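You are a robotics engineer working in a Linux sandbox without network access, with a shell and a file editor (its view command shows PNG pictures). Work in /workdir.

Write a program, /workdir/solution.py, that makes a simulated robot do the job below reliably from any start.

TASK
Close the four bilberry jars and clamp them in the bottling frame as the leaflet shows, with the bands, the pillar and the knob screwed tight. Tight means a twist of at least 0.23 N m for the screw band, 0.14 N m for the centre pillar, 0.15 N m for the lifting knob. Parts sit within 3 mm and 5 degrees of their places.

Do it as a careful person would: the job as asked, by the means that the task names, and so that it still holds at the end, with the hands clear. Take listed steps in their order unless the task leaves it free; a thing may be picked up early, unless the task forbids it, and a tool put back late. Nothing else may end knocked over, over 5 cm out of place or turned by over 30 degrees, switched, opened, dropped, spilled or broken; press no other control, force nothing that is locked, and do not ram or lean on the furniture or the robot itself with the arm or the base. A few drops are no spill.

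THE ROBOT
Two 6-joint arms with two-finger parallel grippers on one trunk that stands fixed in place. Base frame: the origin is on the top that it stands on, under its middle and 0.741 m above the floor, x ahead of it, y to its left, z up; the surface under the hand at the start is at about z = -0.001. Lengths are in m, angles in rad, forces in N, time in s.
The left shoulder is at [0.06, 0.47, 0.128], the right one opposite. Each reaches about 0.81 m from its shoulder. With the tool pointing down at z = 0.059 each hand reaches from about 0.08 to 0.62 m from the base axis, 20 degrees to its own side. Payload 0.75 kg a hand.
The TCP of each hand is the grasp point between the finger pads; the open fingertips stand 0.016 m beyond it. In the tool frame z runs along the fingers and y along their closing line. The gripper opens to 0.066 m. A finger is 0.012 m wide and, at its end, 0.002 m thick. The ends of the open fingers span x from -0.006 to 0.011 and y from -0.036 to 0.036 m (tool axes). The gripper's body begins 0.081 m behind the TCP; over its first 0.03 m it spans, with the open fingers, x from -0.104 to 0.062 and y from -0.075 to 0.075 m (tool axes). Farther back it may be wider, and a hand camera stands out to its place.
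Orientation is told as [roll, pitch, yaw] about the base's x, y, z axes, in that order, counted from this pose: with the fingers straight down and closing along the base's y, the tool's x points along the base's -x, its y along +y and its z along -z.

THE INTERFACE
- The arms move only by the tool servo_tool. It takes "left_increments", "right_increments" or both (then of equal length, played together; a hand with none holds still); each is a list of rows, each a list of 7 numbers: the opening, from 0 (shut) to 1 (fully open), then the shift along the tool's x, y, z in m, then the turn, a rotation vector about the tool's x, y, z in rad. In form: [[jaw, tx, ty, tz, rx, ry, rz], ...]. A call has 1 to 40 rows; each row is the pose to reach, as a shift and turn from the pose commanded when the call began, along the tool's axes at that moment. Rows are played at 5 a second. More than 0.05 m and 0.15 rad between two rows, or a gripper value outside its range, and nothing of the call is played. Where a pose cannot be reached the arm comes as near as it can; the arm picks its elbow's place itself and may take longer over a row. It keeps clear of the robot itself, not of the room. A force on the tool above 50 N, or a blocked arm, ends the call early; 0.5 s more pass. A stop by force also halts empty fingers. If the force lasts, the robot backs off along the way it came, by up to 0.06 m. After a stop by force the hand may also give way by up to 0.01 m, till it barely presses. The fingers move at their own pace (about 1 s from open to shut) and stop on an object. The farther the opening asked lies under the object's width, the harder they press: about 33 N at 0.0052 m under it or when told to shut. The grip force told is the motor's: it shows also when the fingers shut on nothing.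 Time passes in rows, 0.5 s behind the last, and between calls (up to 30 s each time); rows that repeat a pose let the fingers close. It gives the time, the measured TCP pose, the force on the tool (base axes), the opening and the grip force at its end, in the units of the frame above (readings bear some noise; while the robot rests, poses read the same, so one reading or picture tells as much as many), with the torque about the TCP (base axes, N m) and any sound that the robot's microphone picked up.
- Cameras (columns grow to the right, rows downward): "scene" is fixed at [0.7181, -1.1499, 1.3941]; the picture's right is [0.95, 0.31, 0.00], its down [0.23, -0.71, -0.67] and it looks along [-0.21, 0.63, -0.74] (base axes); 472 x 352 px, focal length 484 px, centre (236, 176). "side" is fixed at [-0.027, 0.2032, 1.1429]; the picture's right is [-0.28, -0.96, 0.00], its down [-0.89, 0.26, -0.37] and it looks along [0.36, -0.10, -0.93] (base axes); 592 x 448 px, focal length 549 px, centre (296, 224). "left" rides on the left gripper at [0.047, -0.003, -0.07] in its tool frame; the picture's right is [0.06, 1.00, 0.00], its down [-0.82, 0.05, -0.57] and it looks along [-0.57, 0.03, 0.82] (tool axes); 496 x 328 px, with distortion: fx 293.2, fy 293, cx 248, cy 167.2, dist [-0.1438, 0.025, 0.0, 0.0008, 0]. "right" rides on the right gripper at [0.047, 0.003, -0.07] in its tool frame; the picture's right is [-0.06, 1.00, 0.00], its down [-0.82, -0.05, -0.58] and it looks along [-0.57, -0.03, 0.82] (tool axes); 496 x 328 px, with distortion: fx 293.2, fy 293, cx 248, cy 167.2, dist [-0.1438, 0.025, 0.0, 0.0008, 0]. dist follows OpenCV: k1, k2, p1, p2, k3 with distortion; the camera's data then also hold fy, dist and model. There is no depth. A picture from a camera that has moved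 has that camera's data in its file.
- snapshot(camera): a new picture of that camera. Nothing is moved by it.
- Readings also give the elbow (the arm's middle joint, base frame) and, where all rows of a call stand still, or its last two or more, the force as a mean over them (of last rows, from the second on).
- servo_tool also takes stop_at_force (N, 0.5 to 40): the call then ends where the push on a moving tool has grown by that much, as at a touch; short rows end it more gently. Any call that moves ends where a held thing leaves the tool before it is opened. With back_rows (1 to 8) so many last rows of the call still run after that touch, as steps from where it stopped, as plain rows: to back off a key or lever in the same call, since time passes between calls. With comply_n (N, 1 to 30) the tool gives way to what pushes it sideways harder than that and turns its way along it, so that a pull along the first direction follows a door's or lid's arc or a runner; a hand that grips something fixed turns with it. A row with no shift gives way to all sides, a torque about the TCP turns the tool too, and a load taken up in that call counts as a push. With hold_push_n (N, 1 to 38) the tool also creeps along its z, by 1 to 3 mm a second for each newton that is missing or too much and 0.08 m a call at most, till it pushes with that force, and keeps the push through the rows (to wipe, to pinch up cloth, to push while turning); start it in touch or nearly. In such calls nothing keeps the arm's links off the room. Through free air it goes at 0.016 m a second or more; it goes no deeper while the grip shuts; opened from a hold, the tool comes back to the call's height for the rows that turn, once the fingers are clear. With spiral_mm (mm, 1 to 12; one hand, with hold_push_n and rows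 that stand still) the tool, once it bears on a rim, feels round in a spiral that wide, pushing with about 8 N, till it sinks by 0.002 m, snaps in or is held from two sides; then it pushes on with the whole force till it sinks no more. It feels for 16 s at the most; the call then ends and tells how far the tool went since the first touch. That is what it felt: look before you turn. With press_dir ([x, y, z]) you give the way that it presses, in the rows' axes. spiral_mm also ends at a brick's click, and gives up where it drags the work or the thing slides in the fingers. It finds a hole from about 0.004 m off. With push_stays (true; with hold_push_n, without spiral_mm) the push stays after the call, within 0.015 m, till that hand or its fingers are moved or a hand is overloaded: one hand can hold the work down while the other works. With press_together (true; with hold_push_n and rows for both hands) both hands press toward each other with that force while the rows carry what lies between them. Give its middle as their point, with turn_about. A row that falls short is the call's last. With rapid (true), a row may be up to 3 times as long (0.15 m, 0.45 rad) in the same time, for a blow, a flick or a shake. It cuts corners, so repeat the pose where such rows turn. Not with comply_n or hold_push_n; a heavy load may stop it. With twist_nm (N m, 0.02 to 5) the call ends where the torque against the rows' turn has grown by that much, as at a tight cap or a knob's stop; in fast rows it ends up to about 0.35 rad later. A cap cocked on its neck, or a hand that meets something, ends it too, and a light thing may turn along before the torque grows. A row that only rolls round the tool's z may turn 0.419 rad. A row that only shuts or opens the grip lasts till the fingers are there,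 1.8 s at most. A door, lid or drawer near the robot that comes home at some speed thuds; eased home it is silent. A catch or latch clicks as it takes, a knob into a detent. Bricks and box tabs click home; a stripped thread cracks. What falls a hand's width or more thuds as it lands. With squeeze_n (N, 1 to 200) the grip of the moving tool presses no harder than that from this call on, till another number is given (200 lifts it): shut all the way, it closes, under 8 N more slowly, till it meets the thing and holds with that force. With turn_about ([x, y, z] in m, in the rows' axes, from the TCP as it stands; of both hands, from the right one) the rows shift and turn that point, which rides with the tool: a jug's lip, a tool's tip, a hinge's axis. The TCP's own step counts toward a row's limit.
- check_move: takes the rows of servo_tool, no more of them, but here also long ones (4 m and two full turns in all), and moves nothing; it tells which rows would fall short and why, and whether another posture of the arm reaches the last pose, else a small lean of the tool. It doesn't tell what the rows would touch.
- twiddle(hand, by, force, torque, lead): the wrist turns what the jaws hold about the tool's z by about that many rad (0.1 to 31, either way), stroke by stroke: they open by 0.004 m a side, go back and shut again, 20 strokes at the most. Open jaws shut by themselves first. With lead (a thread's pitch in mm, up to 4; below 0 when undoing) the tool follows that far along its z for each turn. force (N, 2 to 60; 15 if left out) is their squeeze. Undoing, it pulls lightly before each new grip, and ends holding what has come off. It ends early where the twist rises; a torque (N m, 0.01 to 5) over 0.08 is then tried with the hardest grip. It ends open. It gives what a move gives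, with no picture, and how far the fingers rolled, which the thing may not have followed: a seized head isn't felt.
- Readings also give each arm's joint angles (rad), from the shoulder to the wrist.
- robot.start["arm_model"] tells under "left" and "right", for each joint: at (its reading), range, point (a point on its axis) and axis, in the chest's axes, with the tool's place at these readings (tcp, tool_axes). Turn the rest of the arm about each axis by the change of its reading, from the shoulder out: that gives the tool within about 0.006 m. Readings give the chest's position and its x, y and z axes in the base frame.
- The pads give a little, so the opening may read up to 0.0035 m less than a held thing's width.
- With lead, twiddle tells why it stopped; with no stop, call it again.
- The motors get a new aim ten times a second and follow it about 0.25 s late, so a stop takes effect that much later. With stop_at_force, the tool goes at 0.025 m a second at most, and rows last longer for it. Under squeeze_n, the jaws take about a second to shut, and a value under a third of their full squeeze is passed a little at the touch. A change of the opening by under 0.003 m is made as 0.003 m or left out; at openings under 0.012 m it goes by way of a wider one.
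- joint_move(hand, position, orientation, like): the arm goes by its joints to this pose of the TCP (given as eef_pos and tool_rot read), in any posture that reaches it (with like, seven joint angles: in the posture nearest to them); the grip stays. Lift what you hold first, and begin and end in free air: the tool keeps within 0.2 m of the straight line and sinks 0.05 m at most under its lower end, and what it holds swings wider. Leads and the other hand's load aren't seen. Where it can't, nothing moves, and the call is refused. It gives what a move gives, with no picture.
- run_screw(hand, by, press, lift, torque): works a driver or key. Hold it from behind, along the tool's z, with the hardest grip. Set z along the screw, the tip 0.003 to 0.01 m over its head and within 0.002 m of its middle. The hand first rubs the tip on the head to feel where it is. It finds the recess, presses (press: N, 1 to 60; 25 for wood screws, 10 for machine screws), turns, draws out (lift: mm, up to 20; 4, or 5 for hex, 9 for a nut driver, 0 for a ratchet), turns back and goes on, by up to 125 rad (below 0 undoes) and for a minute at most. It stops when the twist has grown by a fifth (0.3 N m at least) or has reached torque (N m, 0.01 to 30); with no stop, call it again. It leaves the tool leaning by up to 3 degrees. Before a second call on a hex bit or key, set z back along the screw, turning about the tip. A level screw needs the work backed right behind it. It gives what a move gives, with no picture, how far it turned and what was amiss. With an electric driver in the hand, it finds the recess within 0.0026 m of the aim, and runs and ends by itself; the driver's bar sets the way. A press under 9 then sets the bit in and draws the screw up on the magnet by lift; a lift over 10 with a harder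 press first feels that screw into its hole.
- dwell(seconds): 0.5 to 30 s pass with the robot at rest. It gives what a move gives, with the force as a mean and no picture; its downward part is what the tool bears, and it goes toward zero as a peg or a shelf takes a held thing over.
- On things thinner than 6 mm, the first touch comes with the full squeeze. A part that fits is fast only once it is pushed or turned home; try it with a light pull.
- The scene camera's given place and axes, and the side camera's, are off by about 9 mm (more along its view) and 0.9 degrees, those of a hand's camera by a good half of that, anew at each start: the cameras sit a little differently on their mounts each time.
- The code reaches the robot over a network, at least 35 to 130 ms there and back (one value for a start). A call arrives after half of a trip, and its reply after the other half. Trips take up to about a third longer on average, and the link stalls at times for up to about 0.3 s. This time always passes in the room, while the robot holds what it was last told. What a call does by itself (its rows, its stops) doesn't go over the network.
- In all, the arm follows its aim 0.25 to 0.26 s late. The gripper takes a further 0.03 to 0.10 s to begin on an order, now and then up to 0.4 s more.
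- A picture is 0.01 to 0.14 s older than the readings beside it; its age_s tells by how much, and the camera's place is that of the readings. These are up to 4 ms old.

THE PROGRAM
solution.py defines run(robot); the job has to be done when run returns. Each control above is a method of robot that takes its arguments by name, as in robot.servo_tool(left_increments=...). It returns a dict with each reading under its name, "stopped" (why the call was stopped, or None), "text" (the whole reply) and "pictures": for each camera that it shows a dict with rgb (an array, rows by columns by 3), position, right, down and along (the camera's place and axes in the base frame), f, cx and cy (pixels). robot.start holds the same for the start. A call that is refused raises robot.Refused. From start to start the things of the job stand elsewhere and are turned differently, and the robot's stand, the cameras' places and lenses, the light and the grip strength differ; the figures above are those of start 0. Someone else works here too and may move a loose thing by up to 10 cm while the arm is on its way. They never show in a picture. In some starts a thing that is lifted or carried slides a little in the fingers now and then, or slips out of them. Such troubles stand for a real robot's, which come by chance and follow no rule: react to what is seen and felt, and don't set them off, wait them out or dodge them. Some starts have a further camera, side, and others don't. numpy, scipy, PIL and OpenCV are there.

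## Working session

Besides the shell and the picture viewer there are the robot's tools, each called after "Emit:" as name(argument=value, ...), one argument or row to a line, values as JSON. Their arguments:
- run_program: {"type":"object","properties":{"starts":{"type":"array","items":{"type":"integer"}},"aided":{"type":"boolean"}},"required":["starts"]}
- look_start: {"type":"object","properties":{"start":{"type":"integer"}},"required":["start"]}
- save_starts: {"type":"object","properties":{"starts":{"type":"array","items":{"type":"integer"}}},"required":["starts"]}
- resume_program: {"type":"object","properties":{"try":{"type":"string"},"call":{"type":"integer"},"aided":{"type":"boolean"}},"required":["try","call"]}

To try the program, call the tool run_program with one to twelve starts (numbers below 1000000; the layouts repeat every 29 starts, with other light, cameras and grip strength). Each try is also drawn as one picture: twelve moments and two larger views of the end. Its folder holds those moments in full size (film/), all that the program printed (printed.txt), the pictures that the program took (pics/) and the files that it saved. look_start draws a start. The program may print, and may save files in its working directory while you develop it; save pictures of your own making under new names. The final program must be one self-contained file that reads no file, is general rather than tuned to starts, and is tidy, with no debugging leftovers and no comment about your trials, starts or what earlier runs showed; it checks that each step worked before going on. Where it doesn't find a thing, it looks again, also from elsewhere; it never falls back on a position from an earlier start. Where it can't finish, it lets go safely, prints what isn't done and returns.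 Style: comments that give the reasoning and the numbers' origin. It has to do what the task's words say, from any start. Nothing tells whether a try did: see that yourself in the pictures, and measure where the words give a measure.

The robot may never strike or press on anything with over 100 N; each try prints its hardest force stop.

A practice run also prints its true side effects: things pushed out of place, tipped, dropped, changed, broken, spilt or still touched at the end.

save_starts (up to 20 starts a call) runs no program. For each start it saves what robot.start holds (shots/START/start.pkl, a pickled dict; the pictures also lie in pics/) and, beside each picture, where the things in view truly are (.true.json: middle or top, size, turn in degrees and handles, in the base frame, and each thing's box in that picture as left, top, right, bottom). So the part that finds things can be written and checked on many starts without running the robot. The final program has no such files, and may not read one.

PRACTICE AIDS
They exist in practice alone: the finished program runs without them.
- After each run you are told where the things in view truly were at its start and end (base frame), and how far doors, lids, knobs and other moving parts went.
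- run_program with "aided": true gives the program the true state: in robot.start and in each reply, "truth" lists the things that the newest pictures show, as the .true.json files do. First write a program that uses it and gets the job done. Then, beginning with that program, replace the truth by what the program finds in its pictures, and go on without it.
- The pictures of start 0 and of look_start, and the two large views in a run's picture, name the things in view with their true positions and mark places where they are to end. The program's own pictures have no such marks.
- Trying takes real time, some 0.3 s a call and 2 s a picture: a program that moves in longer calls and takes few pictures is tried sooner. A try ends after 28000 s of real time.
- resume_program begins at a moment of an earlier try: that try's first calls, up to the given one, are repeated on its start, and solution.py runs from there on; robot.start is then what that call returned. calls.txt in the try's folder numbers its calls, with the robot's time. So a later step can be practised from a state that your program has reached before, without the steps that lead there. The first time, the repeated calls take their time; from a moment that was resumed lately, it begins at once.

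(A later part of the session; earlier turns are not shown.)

```bash
cd /workdir && cat src/c_shapes.py src/d_view.py
```

```text
# ----------------------------------------------------------------------------------------
# The parts' shapes
# ----------------------------------------------------------------------------------------

MM = 0.001
NEAR, FAR, WHOLE = 1, -1, 0  # the half of a rim that shows as an edge, seen from the camera


def circle(radius, count=40):
    """Points of an outline (mm) and their outward normals."""
    normals = about_z(np.arange(count) * 2 * np.pi / count)[:, :2, 0]
    return radius * normals, normals


def flats(half, length, count, sides=4, middle=(0, 0)):
    """The same for the straight stretches of a regular polygon."""
    turns = about_z(np.arange(sides) * 2 * np.pi / sides)[:, None, :2]
    points = half * turns[..., 0] + np.linspace(-0.5, 0.5, count)[:, None] * length * turns[..., 1]
    return points.reshape(-1, 2) + middle, np.repeat(turns[:, 0, :, 0], count, 0)


def rounded_square(half, corner):
    points, normals = circle(corner)
    return points + (half - corner) * np.sign(normals.round(6)), normals


class Shape:
    """A kind of part, told in mm from the middle of its top face.

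    `rims` are (outline, depth under the top, visible half); `walls` are (outline, from depth,
    to depth) and give the two upright edges of the silhouette. As an obstacle it is a prism
    of this `width` and `height` with rounded corners; its upper end lies `above` the top.
    """

    def __init__(self, name, width, height, rims=(), walls=(), sides=0, corner=None, above=0):
        self.name, self.rims, self.walls, self.sides = name, rims, walls, sides
        self.width, self.height, self.above = width * MM, height * MM, above * MM
        self.corner = corner * MM if corner else self.width / 2

    def edges(self, eye):
        """Points on the edges that show from `eye`, and the edges' directions there."""
        points, tangents = [], []
        for (outline, normals), depth, half in self.rims:
            facing = (unit(eye[:2] / MM - outline) * normals).sum(1)
            shown = (facing * half > 0.1) | (half == WHOLE)
            points.append(np.column_stack([outline, np.full(len(outline), -depth)])[shown])
            tangents.append(np.cross(UP, np.pad(normals, [(0, 0), (0, 1)]))[shown])
        for (outline, _), upper, lower in self.walls:
            if norm(eye[:2] / MM) > 1.3 * norm(outline).max():
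                aside = wrap(bearing(eye[:2] / MM - outline) - bearing(eye))
                for corner in outline[[aside.argmin(), aside.argmax()]]:
                    depths = np.arange(upper + 2, lower - 1, 4)
                    points.append(np.column_stack([np.tile(corner, (len(depths), 1)), -depths]))
                    tangents.append(np.tile(UP, (len(depths), 1)))
        return np.vstack(points) * MM, np.vstack(tangents)


# The sizes are read off close pictures of the parts.
POCKETS = [(x, y) for x in (-56, 56) for y in (-56, 56)]
FRAME = Shape("bottling frame", 200, 32, sides=4, corner=2,
              rims=[(flats(100, 190, 32), 0, WHOLE), (flats(100, 170, 8), 28, NEAR)]
              + [(flats(26.6, 46, 8, middle=pocket), 0.3, WHOLE) for pocket in POCKETS])
JAR = Shape("jar", 52, 81, sides=4, corner=11.5,
            rims=[(circle(16.8), 0.5, WHOLE), (circle(22.3), 4, FAR), (circle(16.6), 11.7, FAR),
                  (circle(24.3), 16.4, NEAR), (flats(26, 26, 8), 79, NEAR), (flats(22.8, 30, 8), 76.3, NEAR),
                  (flats(25.8, 28, 6), 26, FAR)],
            walls=[(rounded_square(26, 11.5), 28, 76), (rounded_square(22.7, 6.5), 28, 76)])
MOUTH = Shape("jar", 52, 81, rims=JAR.rims[:4])
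RING = Shape("sealing ring", 47, 4,
             rims=[(circle(23.25), 0, FAR), (circle(23.15), 3.4, NEAR), (circle(19.35), 0.2, WHOLE)])
DISC = Shape("glass disc", 46, 12, rims=[(circle(22.8), 0.4, FAR), (circle(22.65), 5.3, NEAR)])
BAND = Shape("screw band", 53, 20, rims=[(circle(25.4), 0.2, FAR), (circle(17.55), 0, WHOLE)],
             walls=[(circle(25.75), 0, 20)])
PILLAR = Shape("centre pillar", 22, 62, sides=6, above=33,
               rims=[(flats(11.1, 8, 4, 6), 0, WHOLE), (flats(11.1, 8, 4, 6), 62, NEAR), (circle(3.3, 12), -33, FAR)],
               walls=[(flats(11.1, 12.8, 2, 6), 0, 62), (circle(3.5), -30, -2)])
PLATE = Shape("keeper plate", 176, 22, above=-18,
              rims=[(circle(13.8), 0.3, WHOLE), (circle(4.1, 16), 0, WHOLE), (circle(87.7, 80), 19, WHOLE)])
KNOB = Shape("lifting knob", 38, 25,
             rims=[(circle(18.8), 0.7, FAR), (circle(18.5), 15.4, NEAR), (circle(17.8), 0, NEAR)],
             walls=[(circle(19), 1, 16)])
SPOT = Shape("seat", 1, 1)  # the middle of a pocket or of the frame, level with the frame's top
RACK = Shape("ring rack", 96, 12)  # the stretch of the rack's board round one peg
ARM_BASE = [Shape("base plate", 212, 20, corner=2), Shape("waist", 186, 165)]
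TRUNK_FOOT = Shape("trunk's foot", 106, 80)


class Thing:
    """A part with its pose: the middle of its top face, and its axes."""

    def __init__(self, shape, top, axes=np.eye(3)):
        self.shape, self.top, self.axes = shape, np.array(top, float), axes

    def moved(self, twist):
        return Thing(self.shape, self.top + twist[:3], rotation(twist[3:]) @ self.axes)

    def at(self, points):
        return self.top + np.asarray(points) @ self.axes.T

    @property
    def foot(self):
        return self.at([0, 0, -self.shape.height])

    @property
    def askew(self):
        """Whether it leans by more than a fit errs (3 degrees)."""
        return tilt_of(self.axes) > 0.052

    def inside(self, other):
        """Another thing as told from this one."""
        return Thing(other.shape, (other.top - self.top) @ self.axes, self.axes.T @ other.axes)

    def outside(self, other):
        """The reverse of `inside`."""
        return Thing(other.shape, self.at(other.top), self.axes @ other.axes)

    def become(self, other):
        self.top, self.axes = other.top, other.axes

    def gap(self, points):
        """How far points lie beside it, seen from above."""
        straight = self.shape.width / 2 - self.shape.corner
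        x, y = np.moveaxis(abs((points - self.top)[..., :2] @ self.axes[:2, :2]) - straight, -1, 0)
        return np.hypot(np.maximum(x, 0), np.maximum(y, 0)) + np.minimum(np.maximum(x, y), 0) - self.shape.corner

    def hides(self, points, eye, margin=MM):
        """Whether the lines of sight to these points pass through it."""
        sight, offset = eye - points, (self.top - points)[..., :2]
        heights = self.top[2] + np.array([-self.shape.height, self.shape.above])
        first, last = (np.clip((z - points[..., 2]) / sight[..., 2], 0, 1) for z in heights)
        nearest = np.clip((offset * sight[..., :2]).sum(-1) / (norm(sight[..., :2]) ** 2 + 1e-9), first, last)
        return (last > first) & (self.gap(points + nearest[..., None] * sight) < margin)


# ----------------------------------------------------------------------------------------
# Measuring in a picture
# ----------------------------------------------------------------------------------------

# The corners of a finger's outline as its camera sees it: tool axes, y from the pad outward.
FINGER = np.array([[15, 15.4, -15], [9, 0.3, 16.8], [-1, -0.1, 15.9], [-18.1, 4.75, -30]]) * MM
EDGE_NOISE = 0.3  # pixels


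def sample(image, pixels):
    """The image at fractional pixels, which come as an array of rows."""
    return cv2.remap(image, np.ascontiguousarray(pixels, np.float32), None, cv2.INTER_LINEAR,
                     borderMode=cv2.BORDER_REPLICATE)


class Fingers:
    """The two fingers as a shape that can be looked for, to tell where the camera sits."""

    def __init__(self, width):
        self.outlines = np.array([(FINGER + [0, width / 2, 0]) * [1, side, 1] for side in (1, -1)])

    def edges(self, _eye):
        sides = np.diff(self.outlines, axis=1)[:, :, None]
        points = self.outlines[:, :-1, None] + np.linspace(0.12, 0.88, 12)[:, None] * sides
        return points.reshape(-1, 3), unit(np.broadcast_to(sides, points.shape).reshape(-1, 3))


class View:
    """A picture of a hand camera, with what its arm read at that moment."""

    def __init__(self, arm, picture):
        self.arm, self.angles, self.read_pose, self.width = arm, arm.angles, arm.read_pose, arm.width
        # The lens data count from a pixel's corner, arrays from its middle.
        self.lens = np.array([[picture["f"], 0, picture["cx"] - 0.5],
                              [0, picture.get("fy", picture["f"]), picture["cy"] - 0.5], [0, 0, 1]])
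        self.distortion = np.array(picture.get("dist", np.zeros(5)), float)
        self.image = cv2.GaussianBlur(np.asarray(picture["rgb"], np.float32), (0, 0), 0.7)
        slopes = [cv2.Sobel(self.image, cv2.CV_32F, *order, scale=1 / 8) for order in ((1, 0), (0, 1))]
        squares = (slopes[0] + 1j * slopes[1]) ** 2
        power = abs(squares).sum(2)
        # Twice the angle of each edge's normal, as a vector whose length is 1 on the crest of a
        # clear edge and falls to 0 beside it and in the grain, which the median power measures.
        doubled = squares.sum(2) / (cv2.dilate(power, np.ones((3, 3))) + 6 * np.median(power))
        self.grooves = np.dstack([doubled.real, doubled.imag]).astype(np.float32)
        self.wobble = np.zeros(6)  # what the calibration leaves of this one pose's error
        self.update()

    def colours(self):
        return Colours(self, self.arm.table_tint)

    def update(self):
        tcp, tool = self.arm.true_pose(self.angles, self.read_pose)
        self.tcp, self.tool = tcp + self.wobble[:3], rotation(self.wobble[3:]) @ tool
        shift, turn = self.arm.mount()
        self.eye, self.axes = self.tcp + self.tool @ shift, self.tool @ turn

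    def project(self, points):
        local = (points - self.eye) @ self.axes
        x, y = np.moveaxis(np.clip(local[..., :2] / np.maximum(local[..., 2:], 1e-3), -1.6, 1.6), -1, 0)
        k1, k2, p1, p2, k3 = self.distortion
        r2 = x * x + y * y
        radial = 1 + r2 * (k1 + r2 * (k2 + r2 * k3)) + 2 * (p1 * y + p2 * x)
        return np.stack([x * radial + p2 * r2, y * radial + p1 * r2], -1) * np.diag(self.lens)[:2] + self.lens[:2, 2]

    def rays(self, pixels):
        """Lines of sight in the camera's axes."""
        flat = cv2.undistortPointsIter(pixels.reshape(-1, 1, 2), self.lens, self.distortion, None, None,
                                       (cv2.TERM_CRITERIA_COUNT, 20, 0))
        return unit(np.column_stack([flat[:, 0], np.ones(len(flat))]))

    def covers(self, points):
        pixels = self.project(points)
        return ((pixels > 3) & (pixels < np.array(self.image.shape[1::-1]) - 4)).all(-1)

    def shows(self, points, others=()):
        """Whether points lie in the picture, and neither behind a finger nor behind `others`."""
        shown = self.covers(points)
        local, eye = (points - self.tcp) @ self.tool, self.arm.mount()[0]
        sight = unit(local - eye)
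        for side, outline in zip((1, -1), Fingers(self.width).outlines - eye):
            outward = side * unit(np.cross(outline[:-1], outline[1:]))
            shown &= (sight @ outward.T > 0.012).any(-1) | (side * local[..., 1] < self.width / 2 - MM)
        for other in others:
            shown &= ~other.hides(points, self.eye)
        return shown

    def normals(self, points, tangents):
        """The pixels of edge points, and the edges' normals in the picture."""
        pixels = self.project(points)
        return pixels, unit(self.project(points + 1e-4 * tangents) - pixels)[..., ::-1] * [1, -1]

    def edges_near(self, pixels, normals, window):
        """For each point the best edge on its normal within `window` pixels, and its clearness."""
        steps = np.arange(-window - 1, window + 1.1, 0.5)
        line, along = pixels[:, None] + steps[:, None] * normals[:, None], normals[:, None, ::-1] * [1, -1]
        colours = np.mean([sample(self.image, line + k * along) for k in (-1.2, 0, 1.2)], 0)
        slope = norm(colours[:, 2:] - colours[:, :-2])
        before, here, after = slope[:, :-2], slope[:, 1:-1], slope[:, 2:]
        clear = np.maximum(agreement(sample(self.grooves, line[:, 2:-2]), normals[:, None]), 0)
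        clear *= (here >= before) & (here > after)
        pick = np.arange(len(line)), (clear * here**0.3 * np.exp(-(steps[2:-2] / window) ** 2)).argmax(1)
        summit = 0.25 * (before - after)[pick] / np.minimum((before - 2 * here + after)[pick], -1e-6)
        return pixels + (steps[2:-2][pick[1]] + np.clip(summit, -0.5, 0.5))[:, None] * normals, clear[pick]


def agreement(grooves, normals):
    """1 on a clear edge with this normal, -1 on one across it, 0 on a plain."""
    x, y = np.moveaxis(normals, -1, 0)
    return grooves[..., 0] * (x * x - y * y) + grooves[..., 1] * 2 * x * y


class Sighting:
    """A shape fitted to the edges of one picture.

    `spread` tells how far the guess may be off: shifts and turns, along `axes`. The result is
    `thing`; `seen` is the share of its edges in view, `support` the share of those found.
    """

    def __init__(self, view, guess, spread, others=(), axes=np.eye(3)):
        self.view, self.guess, self.others = view, guess, others
        self.freedom = np.kron(np.eye(2), axes) * spread
        self.thing, self.support = guess, 0.0
        self.trace(guess)
        if len(self.points) > 15:
            self.settle(self.search())

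    def trace(self, thing):
        points, tangents = thing.shape.edges((self.view.eye - thing.top) @ thing.axes)
        own = isinstance(thing.shape, Fingers)
        shown = self.view.covers(thing.at(points)) if own else self.view.shows(thing.at(points), self.others)
        self.points, self.tangents, self.seen = points[shown], tangents[shown], shown.mean()

    def search(self):
        """Breeds poses: the best of a random lot have offspring ever nearer to them."""
        view, guess, random = self.view, self.guess, np.random.default_rng(0)
        reach = norm(self.freedom[:3]).max() * view.lens[0, 0] / norm(guess.top - view.eye)
        lot = random.normal(size=(1200, 6))
        lot[0] = 0
        for step in (0.45, 0.25, 0.12, 0.06, 0.02, 0):
            grooves = cv2.GaussianBlur(view.grooves, (0, 0), np.clip(reach * step / 4, 0.5, 4))
            twists, every = lot @ self.freedom.T, 1 + len(self.points) // 90
            turns = np.swapaxes(rotation(twists[:, 3:]) @ guess.axes, 1, 2)
            pixels, normals = view.normals(guess.top + twists[:, None, :3] + self.points[::every] @ turns,
                                           self.tangents[::every] @ turns)
            match = agreement(sample(grooves, pixels), normals).mean(1)
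            best = lot[np.argsort(-match * np.exp(-0.01 * (lot**2).sum(1)))[:20]]
            lot = np.vstack([best, np.repeat(best, 20, 0) + step * random.normal(size=(400, 6))])
            # Round edges outvote the faint ones that tell a jar's turn, so that is tried anew.
            lot[20::3, 5] = random.normal(size=134)
        return best[0]

    def settle(self, state):
        """Least squares on the nearest edges, with ever less patience for strays."""
        for window in (4, 3, 2, 1.5, 1.5):
            self.thing = self.guess.moved(self.freedom @ state)
            self.trace(self.thing)
            if len(self.points) < 8:
                return
            pixels, normals = self.view.normals(self.thing.at(self.points), self.tangents @ self.thing.axes.T)
            found, self.clear = self.view.edges_near(pixels, normals, window)
            # Each edge is kept as the plane through it and the camera.
            self.planes = unit(np.cross(self.view.rays(found), self.view.rays(found + normals[:, ::-1] * [1, -1])))
            for _ in range(3):
                misses, slopes, weights = self.equations(self.thing, window / 4)
                slopes = slopes @ self.freedom
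                state = state - np.linalg.solve((slopes.T * weights) @ slopes + np.eye(6),
                                                (slopes.T * weights) @ misses + state)
                self.thing = self.guess.moved(self.freedom @ state)
        self.support = np.mean((abs(misses) < 0.9) & (self.clear > 0.25))

    def equations(self, thing, patience):
        """How far each edge is missed (pixels), how that changes as the thing moves, and weights."""
        offsets, planes = self.points @ thing.axes.T, self.planes @ self.view.axes.T
        sight = thing.top + offsets - self.view.eye
        planes = planes * (self.view.lens[0, 0] / norm(sight))[:, None]
        misses = (planes * sight).sum(1)
        # Neighbouring points err alike, so four of them count as one.
        weights = self.clear / (1 + (misses / patience) ** 2) / (4 * EDGE_NOISE**2)
        return misses, np.hstack([planes, np.cross(offsets, planes)]), weights
```

```bash
cd /workdir && cat src/a_geom.py src/e_calib.py src/f_find.py; cat lab.py ed.py lr
```

```text
"""Closes four bilberry jars and clamps them in the bottling frame.

The leaflet's order is kept: jars, sealing rings, glass discs, screw bands, centre pillar,
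keeper plate, lifting knob.

The arms' readings are off by degrees and the fits are about a millimetre wide, so the hand
cameras do the measuring:
  1. Both hands look over the table. Those pictures find the parts and the free room, and
     they calibrate each arm (joint offsets, sag, camera mount) and the table's height.
  2. Each part is looked at again from close by before it is taken, then in the fingers
     together with the frame before it is set in, and once more after it is let go.
Lengths are in m, angles in rad, forces in N.
"""
import functools
import itertools
from collections import namedtuple

import cv2
import numpy as np
from scipy import ndimage
from scipy.optimize import linear_sum_assignment, lsq_linear
from scipy.spatial.transform import Rotation


class Trouble(Exception):
    """A step did not work; the message says which and how."""


class Stuck(Exception):
    """The job cannot go on; the message says why."""


# ----------------------------------------------------------------------------------------
# Geometry and kinematics
# ----------------------------------------------------------------------------------------

UP = np.array([0.0, 0.0, 1.0])
DOWN = np.diag([-1.0, 1.0, -1.0])  # the tool's axes at roll = pitch = yaw = 0


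def rotation(vector):
    return Rotation.from_rotvec(np.reshape(vector, (-1, 3))).as_matrix().reshape(np.shape(vector) + (3,))


def rotation_vector(matrix):
    return Rotation.from_matrix(matrix).as_rotvec()


def about_z(angle):
    return (np.multiply.outer(np.cos(angle), [[1, 0, 0], [0, 1, 0], [0, 0, 0]]) + np.diag(UP)
            + np.multiply.outer(np.sin(angle), [[0, -1, 0], [1, 0, 0], [0, 0, 0]]))


def about_y(angle):
    return np.roll(about_z(angle), (-1, -1), (-2, -1))


def wrap(angle, period=2 * np.pi):
    return (angle + period / 2) % period - period / 2


def norm(vectors):
    return np.sqrt(np.einsum("...i,...i", vectors, vectors))


def unit(vectors):
    return vectors / np.maximum(norm(vectors), 1e-12)[..., None]


def bearing(vector):
    return np.arctan2(vector[..., 1], vector[..., 0])


def carried(offset):
    """Turns a shift and turn about one point into the same motion about a point `offset` away."""
    matrix = np.eye(6)
    matrix[:3, 3:] = np.cross(np.eye(3), offset).T
    return matrix


def tool_axes(yaw, lean=0.0):
    """Fingers down, closing line level; with lean > 0 they point ahead, along the yaw."""
    return about_z(yaw) @ about_y(-lean) @ DOWN


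def yaw_of(axes):
    return np.arctan2(-axes[..., 0, 1], axes[..., 1, 1])


def tilt_of(axes):
    """How far a tool's or a part's z is from plumb."""
    return np.arccos(np.minimum(abs(axes[..., 2, 2]), 1))


def lean_of(axes):
    return -np.arcsin(axes[..., 2, 0])


def ahead_of(axes):
    """The level direction in which a hand's camera looks."""
    return about_z(yaw_of(axes))[..., 0]


class Links:
    """One arm's kinematics, in angles of its own that are alike for both arms: waist,
    shoulder (0 upright), elbow (0 straight), forearm roll, wrist pitch, wrist roll."""

    REAL = [0, 1, 3, 4, 5, 6]  # the third of the seven readings belongs to no joint

    def __init__(self, model, chest):
        points = np.array(model["point"])[self.REAL] + chest
        self.shoulder, elbow, wrist = points[1], points[2], points[4]
        upper, fore = elbow - self.shoulder, wrist - elbow
        hand = np.array(model["tcp"]) + chest - wrist
        self.lengths = norm(np.array([upper, fore, hand]))
        axes = np.array(model["axis"])[self.REAL]
        self.signs = np.sign([axes[0, 2], 1, 1, axes[3] @ fore, 1, axes[5] @ hand])
        # The upper arm is cranked: it is not upright when the shoulder reads zero.
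        crank = np.arctan2(upper @ np.cross(axes[1], UP), upper[2]) - model["at"][1]
        self.zero = np.array([0, crank, -crank, 0, 0, 0])
        self.low, self.high = np.sort([self.angles(end) for end in np.transpose(model["range"])], 0)

    def angles(self, readings):
        return np.array(readings)[self.REAL] * self.signs + self.zero

    def chain(self, angles):
        """The elbow, the wrist, the TCP, the tool's axes and the six joints' axes."""
        a = np.moveaxis(np.asarray(angles), -1, 0)
        waist = about_z(a[0])
        fore = waist @ about_y(a[1] + a[2])
        rolled = fore @ about_z(a[3])
        tool = rolled @ about_y(a[4]) @ about_z(a[5])
        elbow = self.shoulder + self.lengths[0] * (waist @ about_y(a[1]))[..., 2]
        wrist = elbow + self.lengths[1] * fore[..., 2]
        tcp = wrist + self.lengths[2] * tool[..., 2]
        axes = [waist[..., 2], waist[..., 1], waist[..., 1], fore[..., 2], rolled[..., 1], tool[..., 2]]
        return elbow, wrist, tcp, tool, np.stack(axes, -2)

    def pose(self, angles):
        return self.chain(angles)[2:4]

    def jacobian(self, angles):
        """Shift of the TCP and turn of the tool (rows) for each joint (columns)."""
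        elbow, wrist, tcp, _, axes = self.chain(angles)
        pivots = np.array([self.shoulder, self.shoulder, elbow, wrist, wrist, wrist])
        return np.vstack([np.cross(axes, tcp - pivots).T, axes.T])

    def levers(self, angles):
        """Gravity's lever at each joint, the weight taken to sit in the gripper's body."""
        elbow, wrist, tcp, _, axes = self.chain(angles)
        pivots = np.array([self.shoulder, self.shoulder, elbow, wrist, wrist, wrist])
        return -np.cross(axes, (wrist + tcp) / 2 - pivots)[:, 2]

    def solve(self, tcp, axes):
        """The elbow-up angles for poses; out of reach, the elbow comes out straight."""
        upper, fore, hand = self.lengths
        wrist = tcp - hand * axes[..., 2] - self.shoulder
        waist = bearing(wrist)
        elbow = np.arccos(np.clip((norm(wrist) ** 2 - upper**2 - fore**2) / (2 * upper * fore), -1, 1))
        shoulder = np.arctan2(norm(wrist[..., :2]), wrist[..., 2]) - np.arctan2(
            fore * np.sin(elbow), upper + fore * np.cos(elbow))
        rest = np.swapaxes(about_z(waist) @ about_y(shoulder + elbow), -1, -2) @ axes
        return np.stack([waist, shoulder, elbow, np.arctan2(rest[..., 1, 2], rest[..., 0, 2]),
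                         np.arccos(np.clip(rest[..., 2, 2], -1, 1)),
                         np.arctan2(rest[..., 2, 1], -rest[..., 2, 0])], -1)


# ----------------------------------------------------------------------------------------
# Calibrating the arms
# ----------------------------------------------------------------------------------------


class Calibration:
    """Adjusts the arms' errors, the table's height and the places of things that were seen
    from several poses, until all sightings agree (a bundle adjustment)."""

    # How large each unknown is expected to be. The tool is told to be off by 2 to 6 degrees
    # in all, a hand camera by about 5 mm and half a degree, the table by up to 1 cm.
    ARM = np.array([0.02, 0.01, 0.01, 0.05, 0.035, 0.035] + [0.004] * 3 + [0.008] * 3 + [0.007] * 6)
    WOBBLE = np.array([0.0003] * 3 + [0.001] * 3)
    TABLE = 0.01

    def __init__(self, arms):
        self.arms, self.table = arms, 0.0
        self.evidence = []  # pairs of a sighting and the thing that it shows; None for fingers

    def add_fingers(self, view):
        sighting = Sighting(view, Thing(Fingers(view.width), view.tcp, view.tool), self.ARM[12:])
        if sighting.support > 0.6:
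            self.evidence.append((sighting, None))

    def solve(self, patiences=(30, 10, 3, 1, 1)):
        views = list(dict.fromkeys(sighting.view for sighting, _ in self.evidence))
        things = list(dict.fromkeys(thing for _, thing in self.evidence if thing))
        sizes = [[self.TABLE]] + [self.ARM] * len(self.arms) + [self.WOBBLE] * len(views)
        sizes += [[0.05, 0.05, 0, 0, 0, 0.1 * bool(thing.shape.sides)] for thing in things]
        scale = np.concatenate(sizes)
        slots = dict(zip([self, *self.arms, *views, *things],
                         np.split(np.arange(len(scale)), np.cumsum([len(size) for size in sizes]))))
        for patience in patiences:
            state = np.concatenate([[self.table], *(arm.errors for arm in self.arms),
                                    *(view.wobble for view in views), np.zeros(6 * len(things))]) / (scale + 1e-12)
            stiffness = np.ones(len(scale))
            for view in views:  # a view that fits badly may stray, and so pulls little
                stiffness[slots[view]] = 1 / (1 + (state[slots[view]] ** 2).sum() / (30 * patience))
            matrix, pull = np.diag(stiffness), stiffness * state
            for sighting, thing in self.evidence:
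                used, motions = self.motions(sighting.view, thing, slots)
                shown = thing or Thing(None, sighting.view.tcp, sighting.view.tool)
                misses, slopes, weights = sighting.equations(shown, patience)
                slopes = slopes @ motions * scale[used]
                matrix[np.ix_(used, used)] += (slopes.T * weights) @ slopes
                pull[used] += (slopes.T * weights) @ misses
            step = -np.linalg.solve(matrix, pull) * scale
            self.table += step[0]
            for arm in self.arms:
                arm.errors = arm.errors + step[slots[arm]]
            for view in views:
                view.wobble = view.wobble + step[slots[view]]
                view.update()
            for thing in things:
                moved = thing.moved(step[slots[thing]])
                thing.top, thing.axes = moved.top + step[0] * UP, moved.axes

    def motions(self, view, thing, slots):
        """The unknowns that bear on a sighting, and how each moves the thing against the camera."""
        top = thing.top if thing else view.tcp
        mount = -carried(top - view.eye) @ np.kron(np.eye(2), view.tool)
        if not thing:
            return slots[view.arm][12:], mount
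        tool, foot = -carried(top - view.tcp), -carried(top - view.arm.links.shoulder)
        joints = tool @ view.arm.links.jacobian(view.angles)
        return (np.concatenate([slots[self], slots[view.arm], slots[view], slots[thing]]),
                np.hstack([np.eye(6)[:, 2:3], joints, foot, mount, tool, np.eye(6)]))


# ----------------------------------------------------------------------------------------
# Finding things on the table
# ----------------------------------------------------------------------------------------

CELL = 0.004
# Maps of the table cover what the two arms can reach.
GRID = np.stack(np.meshgrid(np.arange(-0.25, 0.85, CELL), np.arange(-0.85, 0.95, CELL), [0.0], indexing="ij"), -1)[:, :, 0]


def ramp(value, low, high):
    return np.clip((value - low) / (high - low), 0, 1)


def mean_within(values, inner, outer):
    """The mean of a map over a ring round each cell."""
    span = np.arange(-int(outer / CELL) - 1, int(outer / CELL) + 2) * CELL
    radius = np.hypot(span, span[:, None])
    kernel = ramp(radius, outer + CELL / 2, outer - CELL / 2) * ramp(radius, inner - CELL, inner)
    return cv2.filter2D(values, -1, kernel / kernel.sum())


def tints(image):
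    """Red and blue against green, as logarithms, which shade and exposure hardly change."""
    levels = np.log(image + 8)
    return levels[..., 0] - levels[..., 1], levels[..., 2] - levels[..., 1]


class Colours:
    """How much each pixel of a view looks like the table or like each kind of part, 0 to 1.

    The table is the one large surface that lacks red. The limits for the parts lie between
    their own tints (red, blue): berries (0.3, 0.25), rubber (0.5, -0.2), brass (0.2, -0.7),
    and those of the things beside them: wood (0.17, -0.17), steel and paper (0.05, 0).
    """

    def __init__(self, view, table_tint):
        red, blue = tints(view.image)
        table_red, table_blue = table_tint
        self.table = ramp(red, 0.25 * table_red, 0.6 * table_red) * ramp(abs(blue - table_blue), 0.25, 0.15)
        # Pale and dark things stand out best in red, against the table's own level near by.
        level = np.log(view.image[..., 0] + 8)
        ground = cv2.blur(level * self.table, (91, 91)) / (cv2.blur(self.table, (91, 91)) + 1e-6)
        grey = ramp(red, 0.3, 0.2) * ramp(blue, -0.35, -0.2)
        steel = ramp(level - ground, 0.1, 0.35) * grey * (1 - self.table)
        self.like = {
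            FRAME: steel, PLATE: steel, PILLAR: steel,
            JAR: ramp(np.minimum(red, blue + 0.05), 0.08, 0.22),
            RING: ramp(red, 0.22, 0.4) * ramp(blue, 0.1, 0) * ramp(red + blue, -0.2, 0),
            DISC: ramp(level - ground, 0.08, 0.3) * ramp(red, 0.06, -0.04) * grey,
            BAND: ramp(blue, -0.2, -0.4) * ramp(red + blue, -0.05, -0.25),
            KNOB: ramp(level - red - ground + table_red, -0.15, -0.45) * grey * (1 - self.table) * ramp(blue, 0.35, 0.2),
        }


# The radii (mm) between which a part's top shows its colour, and how deep under the top.
FACES = {FRAME: (0, 100, 0), JAR: (0, 14, 6), RING: (19, 24, 0), DISC: (0, 21, 0), BAND: (17, 26, 3),
         PILLAR: (0, 9, 0), PLATE: (0, 85, 19), KNOB: (0, 17, 3)}


def table_tint(views):
    """The table's tint in one camera: the middle one among all pixels that lack red."""
    red, blue = tints(np.array([view.image[::8, ::8] for view in views]))
    lacking = red < 0.6 * np.percentile(red, 5)
    return np.median(red[lacking]), np.median(blue[lacking])


def bare_table(height, views):
    """The cells that some view shows as bare table."""
    points = GRID + height * UP
    return np.any([view.shows(points) & (sample(cv2.erode(view.colours.table, np.ones((3, 3))), view.project(points)) > 0.5)
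                   for view in views], 0)


def table_top(bare):
    """The cells that lie 2 cm or more inside the table's edge, which is convex."""
    patches = ndimage.label(ndimage.binary_opening(bare, iterations=3))[0]
    cells = np.argwhere(patches == np.bincount(patches[patches > 0]).argmax())[:, ::-1].astype(np.int32)
    return ndimage.binary_erosion(cv2.fillConvexPoly(np.zeros(bare.shape, np.uint8), cv2.convexHull(cells), 1), iterations=5)


def pillar_edges(view, tops):
    """How clearly the upright edges of a pillar's shank and stud show, were its top at these points."""
    grooves, aside = cv2.GaussianBlur(view.grooves, (0, 0), 1.2), unit(np.cross(tops - view.eye, UP))
    edges = (view.normals(tops + (side * radius * aside + rise * UP) * MM, UP)
             for radius, rise in ((12, -40), (12, -22), (12, -6), (3.7, 12), (3.7, 24)) for side in (1, -1))
    return np.mean([agreement(sample(grooves, pixels), normals) for pixels, normals in edges], 0)


def candidates(shape, height, views, count, where=True, by_table=True):
    """The places where, over all views, a part's colour shows on its face and not round it."""
    inner, outer, depth = np.array(FACES[shape]) * MM
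    points = GRID + (height - depth) * UP
    weights = np.array([view.shows(points) / (1 + (norm(points - view.eye) / 0.5) ** 4) for view in views])
< truncated lines 330-377 >
...pAffine(np.ascontiguousarray(v.rgb[...,::-1]),M,(size,size),flags=cv2.INTER_CUBIC)
    ok=np.ones(len(P),bool)
    if hasattr(s,'planes') and len(s.planes)==len(P): ok=(abs(s.equations(t,1)[0])<.9)&(s.clear>.25)
    for p,o in zip(P,ok): cv2.circle(im,tuple(int(x) for x in np.round(16*(M@np.r_[p,1]))),16,(0,255,0) if o else (0,0,255),-1,cv2.LINE_AA,4)
    cv2.putText(im,'%s %.2f %.2f'%(txt,s.support,s.seen),(2,12),0,.45,(0,255,255),1); return im
def truth_of(st):
    T={}
    for f in glob.glob(f'shots/{st}/pics/*.true.json'):
        d=json.load(open(f)); d=d if isinstance(d,list) else d.get('things',d)
        for t in d: T[(t['name'],tuple(t['centre']))]=t
    return list(T.values())
SH={'bottling frame':FRAME,'bilberry jar':JAR,'sealing ring':RING,'glass disc':DISC,'screw band':BAND,'keeper plate':PLATE}
def true_things(st,table):
    return [Thing(SH[t['name']],[*t['centre'][:2],table+(0.028 if t['name']=='sealing ring' else SH[t['name']].height)],about_z(np.radians(t['yaw']))) for t in truth_of(st)]
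def calib_truth(st,av=None):
    arms,V=av or views_of(RUNS[st]); C=Calibration(arms)
    for a in arms:
        for v in [v for v in V if v.arm is a][1:8:3]: C.add_fingers(v)
    C.solve(); T=true_things(st,0.0); fr=[t for t in T if t.shape is FRAME][0]; done=set()
    for sp in ([.015,.015,.015,.03,.03,.04],[.004]*3+[.01]*3):
        for v in V:
            v.update()
            if v in done: continue
            s=Sighting(v,fr,sp)
            if s.support>.7 and s.seen>.3: C.evidence.append((s,fr)); done.add(v)
        C.solve()
    for v in V: v.update()
    for t in T:
        if t is not fr: t.top[2]+=C.table
    return arms,V,C,T,fr
def rim_ids(s):
    sh=s.thing.shape; P=s.points/MM; ids=np.zeros(len(P),int); best=np.full(len(P),1e9); up=abs(s.tangents[:,2])>.5
    for i,((o,_),d,h) in enumerate(sh.rims):
        e=norm(P[:,None,:2]-o).min(1)+abs(P[:,2]+d)+up*100; ids[e<best]=i; best=np.minimum(e,best)
    for i,((o,_),a,b) in enumerate(sh.walls):
        e=norm(P[:,None,:2]-o).min(1)+(~up)*100; ids[e<best]=i+len(sh.rims); best=np.minimum(e,best)
    out=np.where(up[:,None],unit(P*[1,1,0]),np.cross(s.tangents,UP)); return ids,out
def analyse(Cs,base=[1e-6]*6,lens=[1e-6]*3,link=1e-6,wob=None,zs=1e-6,show=True,pat=.7,armsd=None,grip=[1e-6]*6,dh=1e-6,common=[1e-6]*6):
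    # one linear step with extra unknowns, shapes shared by all calibrations
    idx={}; sc=[]; st=[]
    def slot(k,s,v=None):
        if k not in idx: idx[k]=np.arange(len(sc),len(sc)+len(s)); sc.extend(s); st.extend(np.zeros(len(s)) if v is None else v)
        return idx[k]
    rows=[]
    for C in Cs:
        for s,t in C.evidence:
            v=s.view; a=v.arm; sl={C:slot(C,[.01],[C.table]),a:slot(a,C.ARM if armsd is None else armsd,a.errors),v:slot(v,C.WOBBLE if wob is None else wob,v.wobble)}
            if t: sl[t]=slot(t,[.05,.05,zs,1e-6,1e-6,.1 if t.shape.sides else 1e-6])
            u,M=C.motions(v,t,sl); m,J,w=s.equations(t or Thing(None,v.tcp,v.tool),1e9); U=[u]; A=[J@M]
            if t:
                U.append(slot((a,'base'),base)); A.append(-J@carried(t.top-a.links.shoulder))
                el,wr,tc,_,_=a.links.chain(v.angles); U.append(slot((a,'link'),[link]*2)); A.append(-J[:,:3]@unit(np.array([el-a.links.shoulder,wr-el])).T)
                U.append(slot((a,'grip'),grip)); A.append(-J@carried(t.top-v.tcp)@np.kron(np.eye(2),v.tool))
                U.append(slot((C.arms[0],'common'),common)); A.append(-J@carried(t.top))
                U.append(slot((a,'gain'),[dh]*6)); A.append(-J@carried(t.top-v.tcp)@a.links.jacobian(v.angles)*(v.angles-[-a.side,.3,1.3,0,1.6,0]))
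                sh=t.shape; n=len(sh.rims)+len(sh.walls); ids,out=rim_ids(s); oh=np.eye(n)[ids]
                U+=[slot((sh,'r'),[1e-6 if sh is FRAME else .001]+[.001]*(n-1)),slot((sh,'depth'),[1e-6]+[.002]*(n-1)),slot((sh,'top'),[1e-6 if sh is BAND else .003])]
                A+=[oh*(J[:,:3]*(out@t.axes.T)).sum(1)[:,None],-oh*J[:,2:3],J[:,2:3]]
                X=(t.at(s.points)-v.eye)@v.axes; X=unit(X); pl=s.planes*293
                U.append(slot((a,'lens'),lens)); A.append(np.c_[(pl[:,:2]*X[:,:2]).sum(1),pl[:,:2]*X[:,2:]])
            rows.append((np.concatenate(U),np.hstack(A),m,w))
    sc=np.array(sc); st=np.array(st); x=np.zeros(len(sc))
    for p in (3,1.5,pat,pat,pat):
        H=np.eye(len(sc)); g=st/sc; g=g.copy(); cost=0
        for u,A,m,w in rows:
            r=m+A@x[u]; ww=w/(1+(r/p)**2); B=A*sc[u]; H[np.ix_(u,u)]+=(B.T*ww)@B; g[u]+=(B.T*ww)@m; cost+=(w*p*p*np.log1p((r/p)**2)).sum()
        cost+=(((st+x)/sc)**2).sum(); x=-np.linalg.solve(H,g)*sc
    W=np.array([(st+x)[i] for k,i in idx.items() if isinstance(k,View)]); print('cost %.0f  evid %.0f'%(cost,cost+np.linalg.slogdet(H)[1]),'wob',W.std(0)*1e3)
    if show:
        for k,i in idx.items():
            if isinstance(k,tuple) and sc[i].max()>2e-6 and (show>1 or isinstance(k[0],Shape)): print(k[0].name,k[1],x[i]*1e3)
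            if isinstance(k,Arm) and show>1: print(k.name,(st+x)[i]*1e3)
    return idx,x
def add_parts(C,V,T,fr,kinds,sps=(.006,.003),far=.5,sup=.7):
    for sp in sps:
        C.evidence=[e for e in C.evidence if e[1] in(None,fr)]
        for t in T:
            if t.shape not in kinds: continue
            for v in V:
                if norm(v.eye-t.top)>far: continue
                s=Sighting(v,t,[sp,sp,.002,0,0,.3*(t.shape is PILLAR)+.02*(t.shape is JAR)],[o for o in T if o is not t and o.shape in(JAR,PILLAR)])
                if s.support>sup and s.seen>.6: C.evidence.append((s,t)); s.rel=(v.axes.T@(s.thing.top-v.eye),v.axes.T@s.thing.axes)
        C.solve((10,3,1,1,1,1))
        for v in V: v.update()
        for s,t in C.evidence:
            if hasattr(s,'rel'): s.thing=Thing(t.shape,s.view.eye+s.view.axes@s.rel[0],s.view.axes@s.rel[1])
def start1():
    arms,V=old_views(); a2,V2=views_of(RUNS[1])
    for v in V2: v.arm=arms[v.arm.name=='right']
    arms,VV,C,T,fr=calib_truth(1,(arms,V+V2))
    for t in T:
        if t is not fr: t.top[0]-=.007
    T+=[Thing(KNOB,[.5096,.2475,C.table+KNOB.height]),Thing(PILLAR,[.4585,.124,C.table+PILLAR.height])]
    return arms,VV,C,T,fr
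def hough(pairs,rs,ds,outline=lambda r:circle(r,48),minang=0):
    # pairs: (view,thing). mean edge agreement for each (depth, radius), near and far halves
    H=np.zeros((2,len(ds),len(rs))); N=H.copy()
    O=np.array([outline(r)[0] for r in rs]); n=outline(1)[1]; tg=np.cross(UP,np.pad(n,[(0,0),(0,1)]))
    P=np.concatenate([np.broadcast_to(O,(len(ds),)+O.shape),np.broadcast_to(-ds[:,None,None,None],(len(ds),)+O.shape[:2]+(1,))],-1).reshape(-1,len(n),3)*MM
    for v,t in pairs:
        e=(v.eye-t.top)@t.axes; W=t.at(P); px,nn=v.normals(W,tg@t.axes.T); ag=agreement(sample(v.grooves,px),nn); ok=v.shows(W); f=(unit(e[:2]-P[...,:2])*n).sum(-1)
        for k,sg in enumerate((1,-1)):
            m=ok&(f*sg>.1); H[k]+=(ag*m).sum(1).reshape(H.shape[1:]); N[k]+=m.sum(1).reshape(H.shape[1:])
    return H/np.maximum(N,1)
def heat(H,rs,ds,k=8,txt=''):
    im=cv2.applyColorMap(np.clip(H/max(H.max(),.3)*255,0,255).astype('u1'),cv2.COLORMAP_TURBO); sx=k*(rs[1]-rs[0])*2; sy=k*(ds[1]-ds[0]); im=cv2.resize(im,None,fx=sx,fy=sy,interpolation=cv2.INTER_CUBIC)
    pk=(H==ndimage.maximum_filter(H,5))&(H>.55*H.max()); out=sorted([(round(float(H[i,j]),2),float(round(rs[j],2)),float(round(ds[i],2))) for i,j in zip(*np.nonzero(pk))])[::-1][:8]; print(txt,out)
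    for j,r in enumerate(rs):
        if abs(r%5)<1e-6: cv2.putText(im,'|%d'%r,(int((j+.5)*sx)-2,10),0,.35,(255,255,255),1)
    for i,d in enumerate(ds):
        if abs(d%10)<1e-6: cv2.putText(im,'-%d'%d,(0,int((i+.5)*sy)+4),0,.35,(255,255,255),1)
    return im
def coloured(arms,V):
    for a in arms:
        tt=table_tint([v for v in V if v.arm is a])
        for v in V:
            if v.arm is a: v.colours=Colours(v,tt)
LOG=[]
def log(*a): LOG.append(a)
def seen_of(run):
    L=load(run); f=open(f'/workdir/runs/{run}/seen/all.pkl','rb'); S=[]
    while True:
        try: S.append(pickle.load(f))
        except EOFError: break
    rb=Fake(pickle.load(open('/workdir/shots/0/start.pkl','rb'))); off=int(open(f'/workdir/runs/{run}/log.txt').read(4)) if 'arm_model' not in L[0][2] or L[0][2].get('time',0)>0 else 0
    for s in S:
        r=L[s['call']-off][2]; a=Arm(rb,s['arm']); a.errors=s['errors']; a.angles=s['angles']; a.read_pose=s['read_pose']; a.width=s['width']
        s['arm_']=a; s['pic']=r['pictures'][s['arm']]; s['truth']=r.get('truth')
    return S
def view_of(s):
    v=View(s['arm_'],s['pic']); v.rgb=s['pic']['rgb']; return v
def moves(run,ids,name='right'):
    L=load(run); off=int(open(f'/workdir/runs/{run}/log.txt').read(4)) if L[0][2].get('time')!=0 else 0
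    a=Arm(Fake(pickle.load(open('/workdir/shots/0/start.pkl','rb'))),name); prev=None
    for i in ids:
        k,kw,r=L[i-off]
        if name+'_eef_pos' not in r: continue
        a.read(r); q=a.links.solve(*a.read_pose); p,R=a.read_pose
        if prev and name+'_increments' in kw:
            row=np.array(kw[name+'_increments'][-1]); c=a.links.solve(prev[1]+prev[2]@row[1:4],prev[2]@rotation(row[4:]))-prev[0]
            print(i,len(kw[name+'_increments']),'cmd',(c*1e3).round(0),'dq',((q-prev[0])*1e3).round(0),'dp',((p-prev[1])@about_z(q[0])*1e3).round(1),'F',(a.force@about_z(q[0])).round(0),a.width)
        else: print(i,k,q)
        prev=(q,p,R)
def data(run,name):
    L=load(run); off=int(open(f'/workdir/runs/{run}/log.txt').read(4)) if L[0][2].get('time')!=0 else 0
    a=Arm(Fake(pickle.load(open('/workdir/shots/0/start.pkl','rb'))),name); a.read(L[0][2]); cmd=a.read_pose; seg=0; D=[]
    for i,(k,kw,r) in enumerate(L):
        if i==0 or name+'_eef_pos' not in r: continue
        a.read(r); n=0
        if k=='joint_move' and kw['hand']==name: cmd=(np.array(kw['position']),Rotation.from_euler('xyz',kw['orientation']).as_matrix()@DOWN); seg+=1
        elif name+'_increments' in kw:
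            n=len(kw[name+'_increments']); row=np.array(kw[name+'_increments'][-1]); cmd=(cmd[0]+cmd[1]@row[1:4],cmd[1]@rotation(row[4:]))
            if r['stopped']: cmd=a.read_pose; seg+=1
        else: continue
        q=a.links.solve(*a.read_pose); el,wr,tcp,R,ax=a.links.chain(q); J=a.links.jacobian(q)
        D.append(dict(i=i+off,n=n,seg=seg,c=a.links.solve(*cmd),tau=(carried(wr-tcp)@J).T@np.r_[a.force,a.moment],lev=a.links.levers(q),q=q,w=a.width))
    return D
def joints(run,name,lo,hi):
    D=[d for d in data(run,name) if lo<=d['i']<=hi]; p=D[0]; print('q',p['q'])
    for d in D[1:]:
        f=lambda v:' '.join('%4.0f'%x for x in v)
        print(d['i'],'%2d'%d['n'],'dc',f((d['c']-p['c'])*1e3),'| dq',f((d['q']-p['q'])*1e3),'| tau',f(d['tau']*100)); p=d
BYNAME={s.name:s for s in (FRAME,JAR,RING,DISC,BAND,PILLAR,PLATE,KNOB,RACK,SPOT,*ARM_BASE,TRUNK_FOOT)}
def radii(v,t,others=(),sp=None):
    s=Sighting(v,t,sp if sp is not None else [.002,.002,.003,0,0,.02],others)
    if s.support<.6: return None
    ids,out=rim_ids(s); n=len(t.shape.rims)+len(t.shape.walls); ray=s.thing.top-v.eye; t2=Thing(t.shape,v.eye+ray*(t.top-v.eye)[2]/ray[2],s.thing.axes)
    w=s.equations(s.thing,.7)[2]; m,J,_=s.equations(t2,1); A=np.c_[J[:,:2],np.eye(n)[ids]*(J[:,:3]*(out@t2.axes.T)).sum(1)[:,None]]*MM
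    x=-np.linalg.solve((A.T*w)@A+np.diag([.01,.01]+[.3]*n),(A.T*w)@m); return np.r_[norm(ray)*1e3,(s.thing.top-t.top)[2]*1e3,x[2:]]
def show(*a): pass
SURVEYS=sorted(set(RUNS.values()))+['037_start13','037_start7']+['040_start%d'%s for s in (4,6,9,10,12,15,16,18,19,21,23)]
def surveyed(run):
    arms,V=views_of(run); V=V[:22] if run>='030' else V; coloured(arms,V); sc=Scene(arms); f=f'/tmp/cal_{run}.pkl'
    if os.path.exists(f): E,W,sc.calibration.table,top,ax=pickle.load(open(f,'rb')); sc.frame=Thing(FRAME,top,ax)
    else:
        for a in arms: assert sc.calibrate([v for v in V if v.arm is a])
        sc.adjust(V); E=[a.errors for a in arms]; W=[v.wobble for v in V]; pickle.dump((E,W,sc.table,sc.frame.top,sc.frame.axes),open(f,'wb'))
    for a,e in zip(arms,E): a.errors=e
    for v,w in zip(V,W): v.wobble=w; v.update()
    return sc,arms,V
def rows_of(L,i,name):
    a=Arm(Fake(L[0][2]),name); j=i-1
    while name+'_eef_pos' not in L[j][2]: j-=1
    a.read(L[j][2]); p,R=a.read_pose; print('from',p*1e3,a.angles)
    for row in np.array(L[i][1][name+'_increments']): P=(p+R@row[1:4],R@rotation(row[4:])); print('  ',(P[0]*1e3).round(),a.links.solve(*P))
    a.read(L[i][2]); print('to',a.read_pose[0]*1e3,a.angles,L[i][2]['time']-L[j][2]['time'])
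def job_of(run,call):
    class U(pickle.Unpickler):
        def persistent_load(s,p): return None if p=='robot' else globals()[p[6:]] if p.startswith('class ') else BYNAME[p]
    return U(open(f'/workdir/runs/{run}/job{call}.pkl','rb')).load()
def stock(run):
    f=f'/tmp/stock_{run}.pkl'
    class P(pickle.Pickler):
        def persistent_id(s,o):
            if isinstance(o,Fake): return 'robot'
            if isinstance(o,Shape): return o.name
            if isinstance(o,type) and globals().get(o.__name__) is o: return 'class '+o.__name__
    class U(pickle.Unpickler):
        def persistent_load(s,p): return None if p=='robot' else globals()[p[6:]] if p.startswith('class ') else BYNAME[p]
    if not os.path.exists(f):
        st=int(run.split('start')[1])%29; arms,V=views_of(run); V=V[:22] if run>='030' else V; coloured(arms,V); sc=Scene(arms)
        for a in arms: assert sc.calibrate([v for v in V if v.arm is a])
        sc.adjust(V); sc.take_stock(V)
        for t in true_things(st,sc.table):
            if t.shape is not FRAME and sc.missing(t.shape) and min(norm((l.top-t.top)[:2]) for l in sc.loose)>.02: sc.loose.append(t)
        P(open(f,'wb')).dump((sc,arms))
    return U(open(f,'rb')).load()
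def sub(f,a,b,n=1):
    import glob
    f=f if '/' in f else glob.glob('/workdir/src/'+f+'*.py')[0]
    s=open(f).read(); assert a in s,(f,a); open(f,'w').write(s.replace(a,b,n))
def between(f,a,b,new):
    import glob
    f=f if '/' in f else glob.glob('/workdir/src/'+f+'*.py')[0]
    s=open(f).read(); i=s.index(a); j=s.index(b,i) if b else len(s); open(f,'w').write(s[:i]+new+s[j:])
#!/bin/bash
# lr RUN : per start, one-line digest
for d in runs/$1*; do python3 - $d <<'P'
import sys,re
o=[]; L=open(sys.argv[1]+'/log.txt').read().split('\n'); st=0
for k,l in enumerate(L):
    n=l[:4].strip()
    if 'STIR' in l: st+=1
    if 'PUT' in l:
        w=l.split(' | ')[0].split()[-1]; o.append({'pillar':'I'}.get(w,w[0].upper())+'s'*st); st=0
    if 'TROUBLE' in l: o.append('[%s %s]'%(n,re.sub('the |sealing |glass |screw |bottling ','',l.split('TROUBLE ')[1])[:50])); st=0
    if 'SEARCH' in l: o.append('?' if 'False' in l else '??')
    for w in('BINDS','REGRIP','WEDGED'):
        if w in l: o.append(w.lower()+n)
    if 'DONE' in l: o.append('DONE '+n)
    if 'FATAL' in l: o.append('FATAL '+n+' '+next((x for x in L[k+1:] if x and x[0]!=' '),'')[-90:])
print(sys.argv[1].split('start')[1],' '.join(o))
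P
done
```

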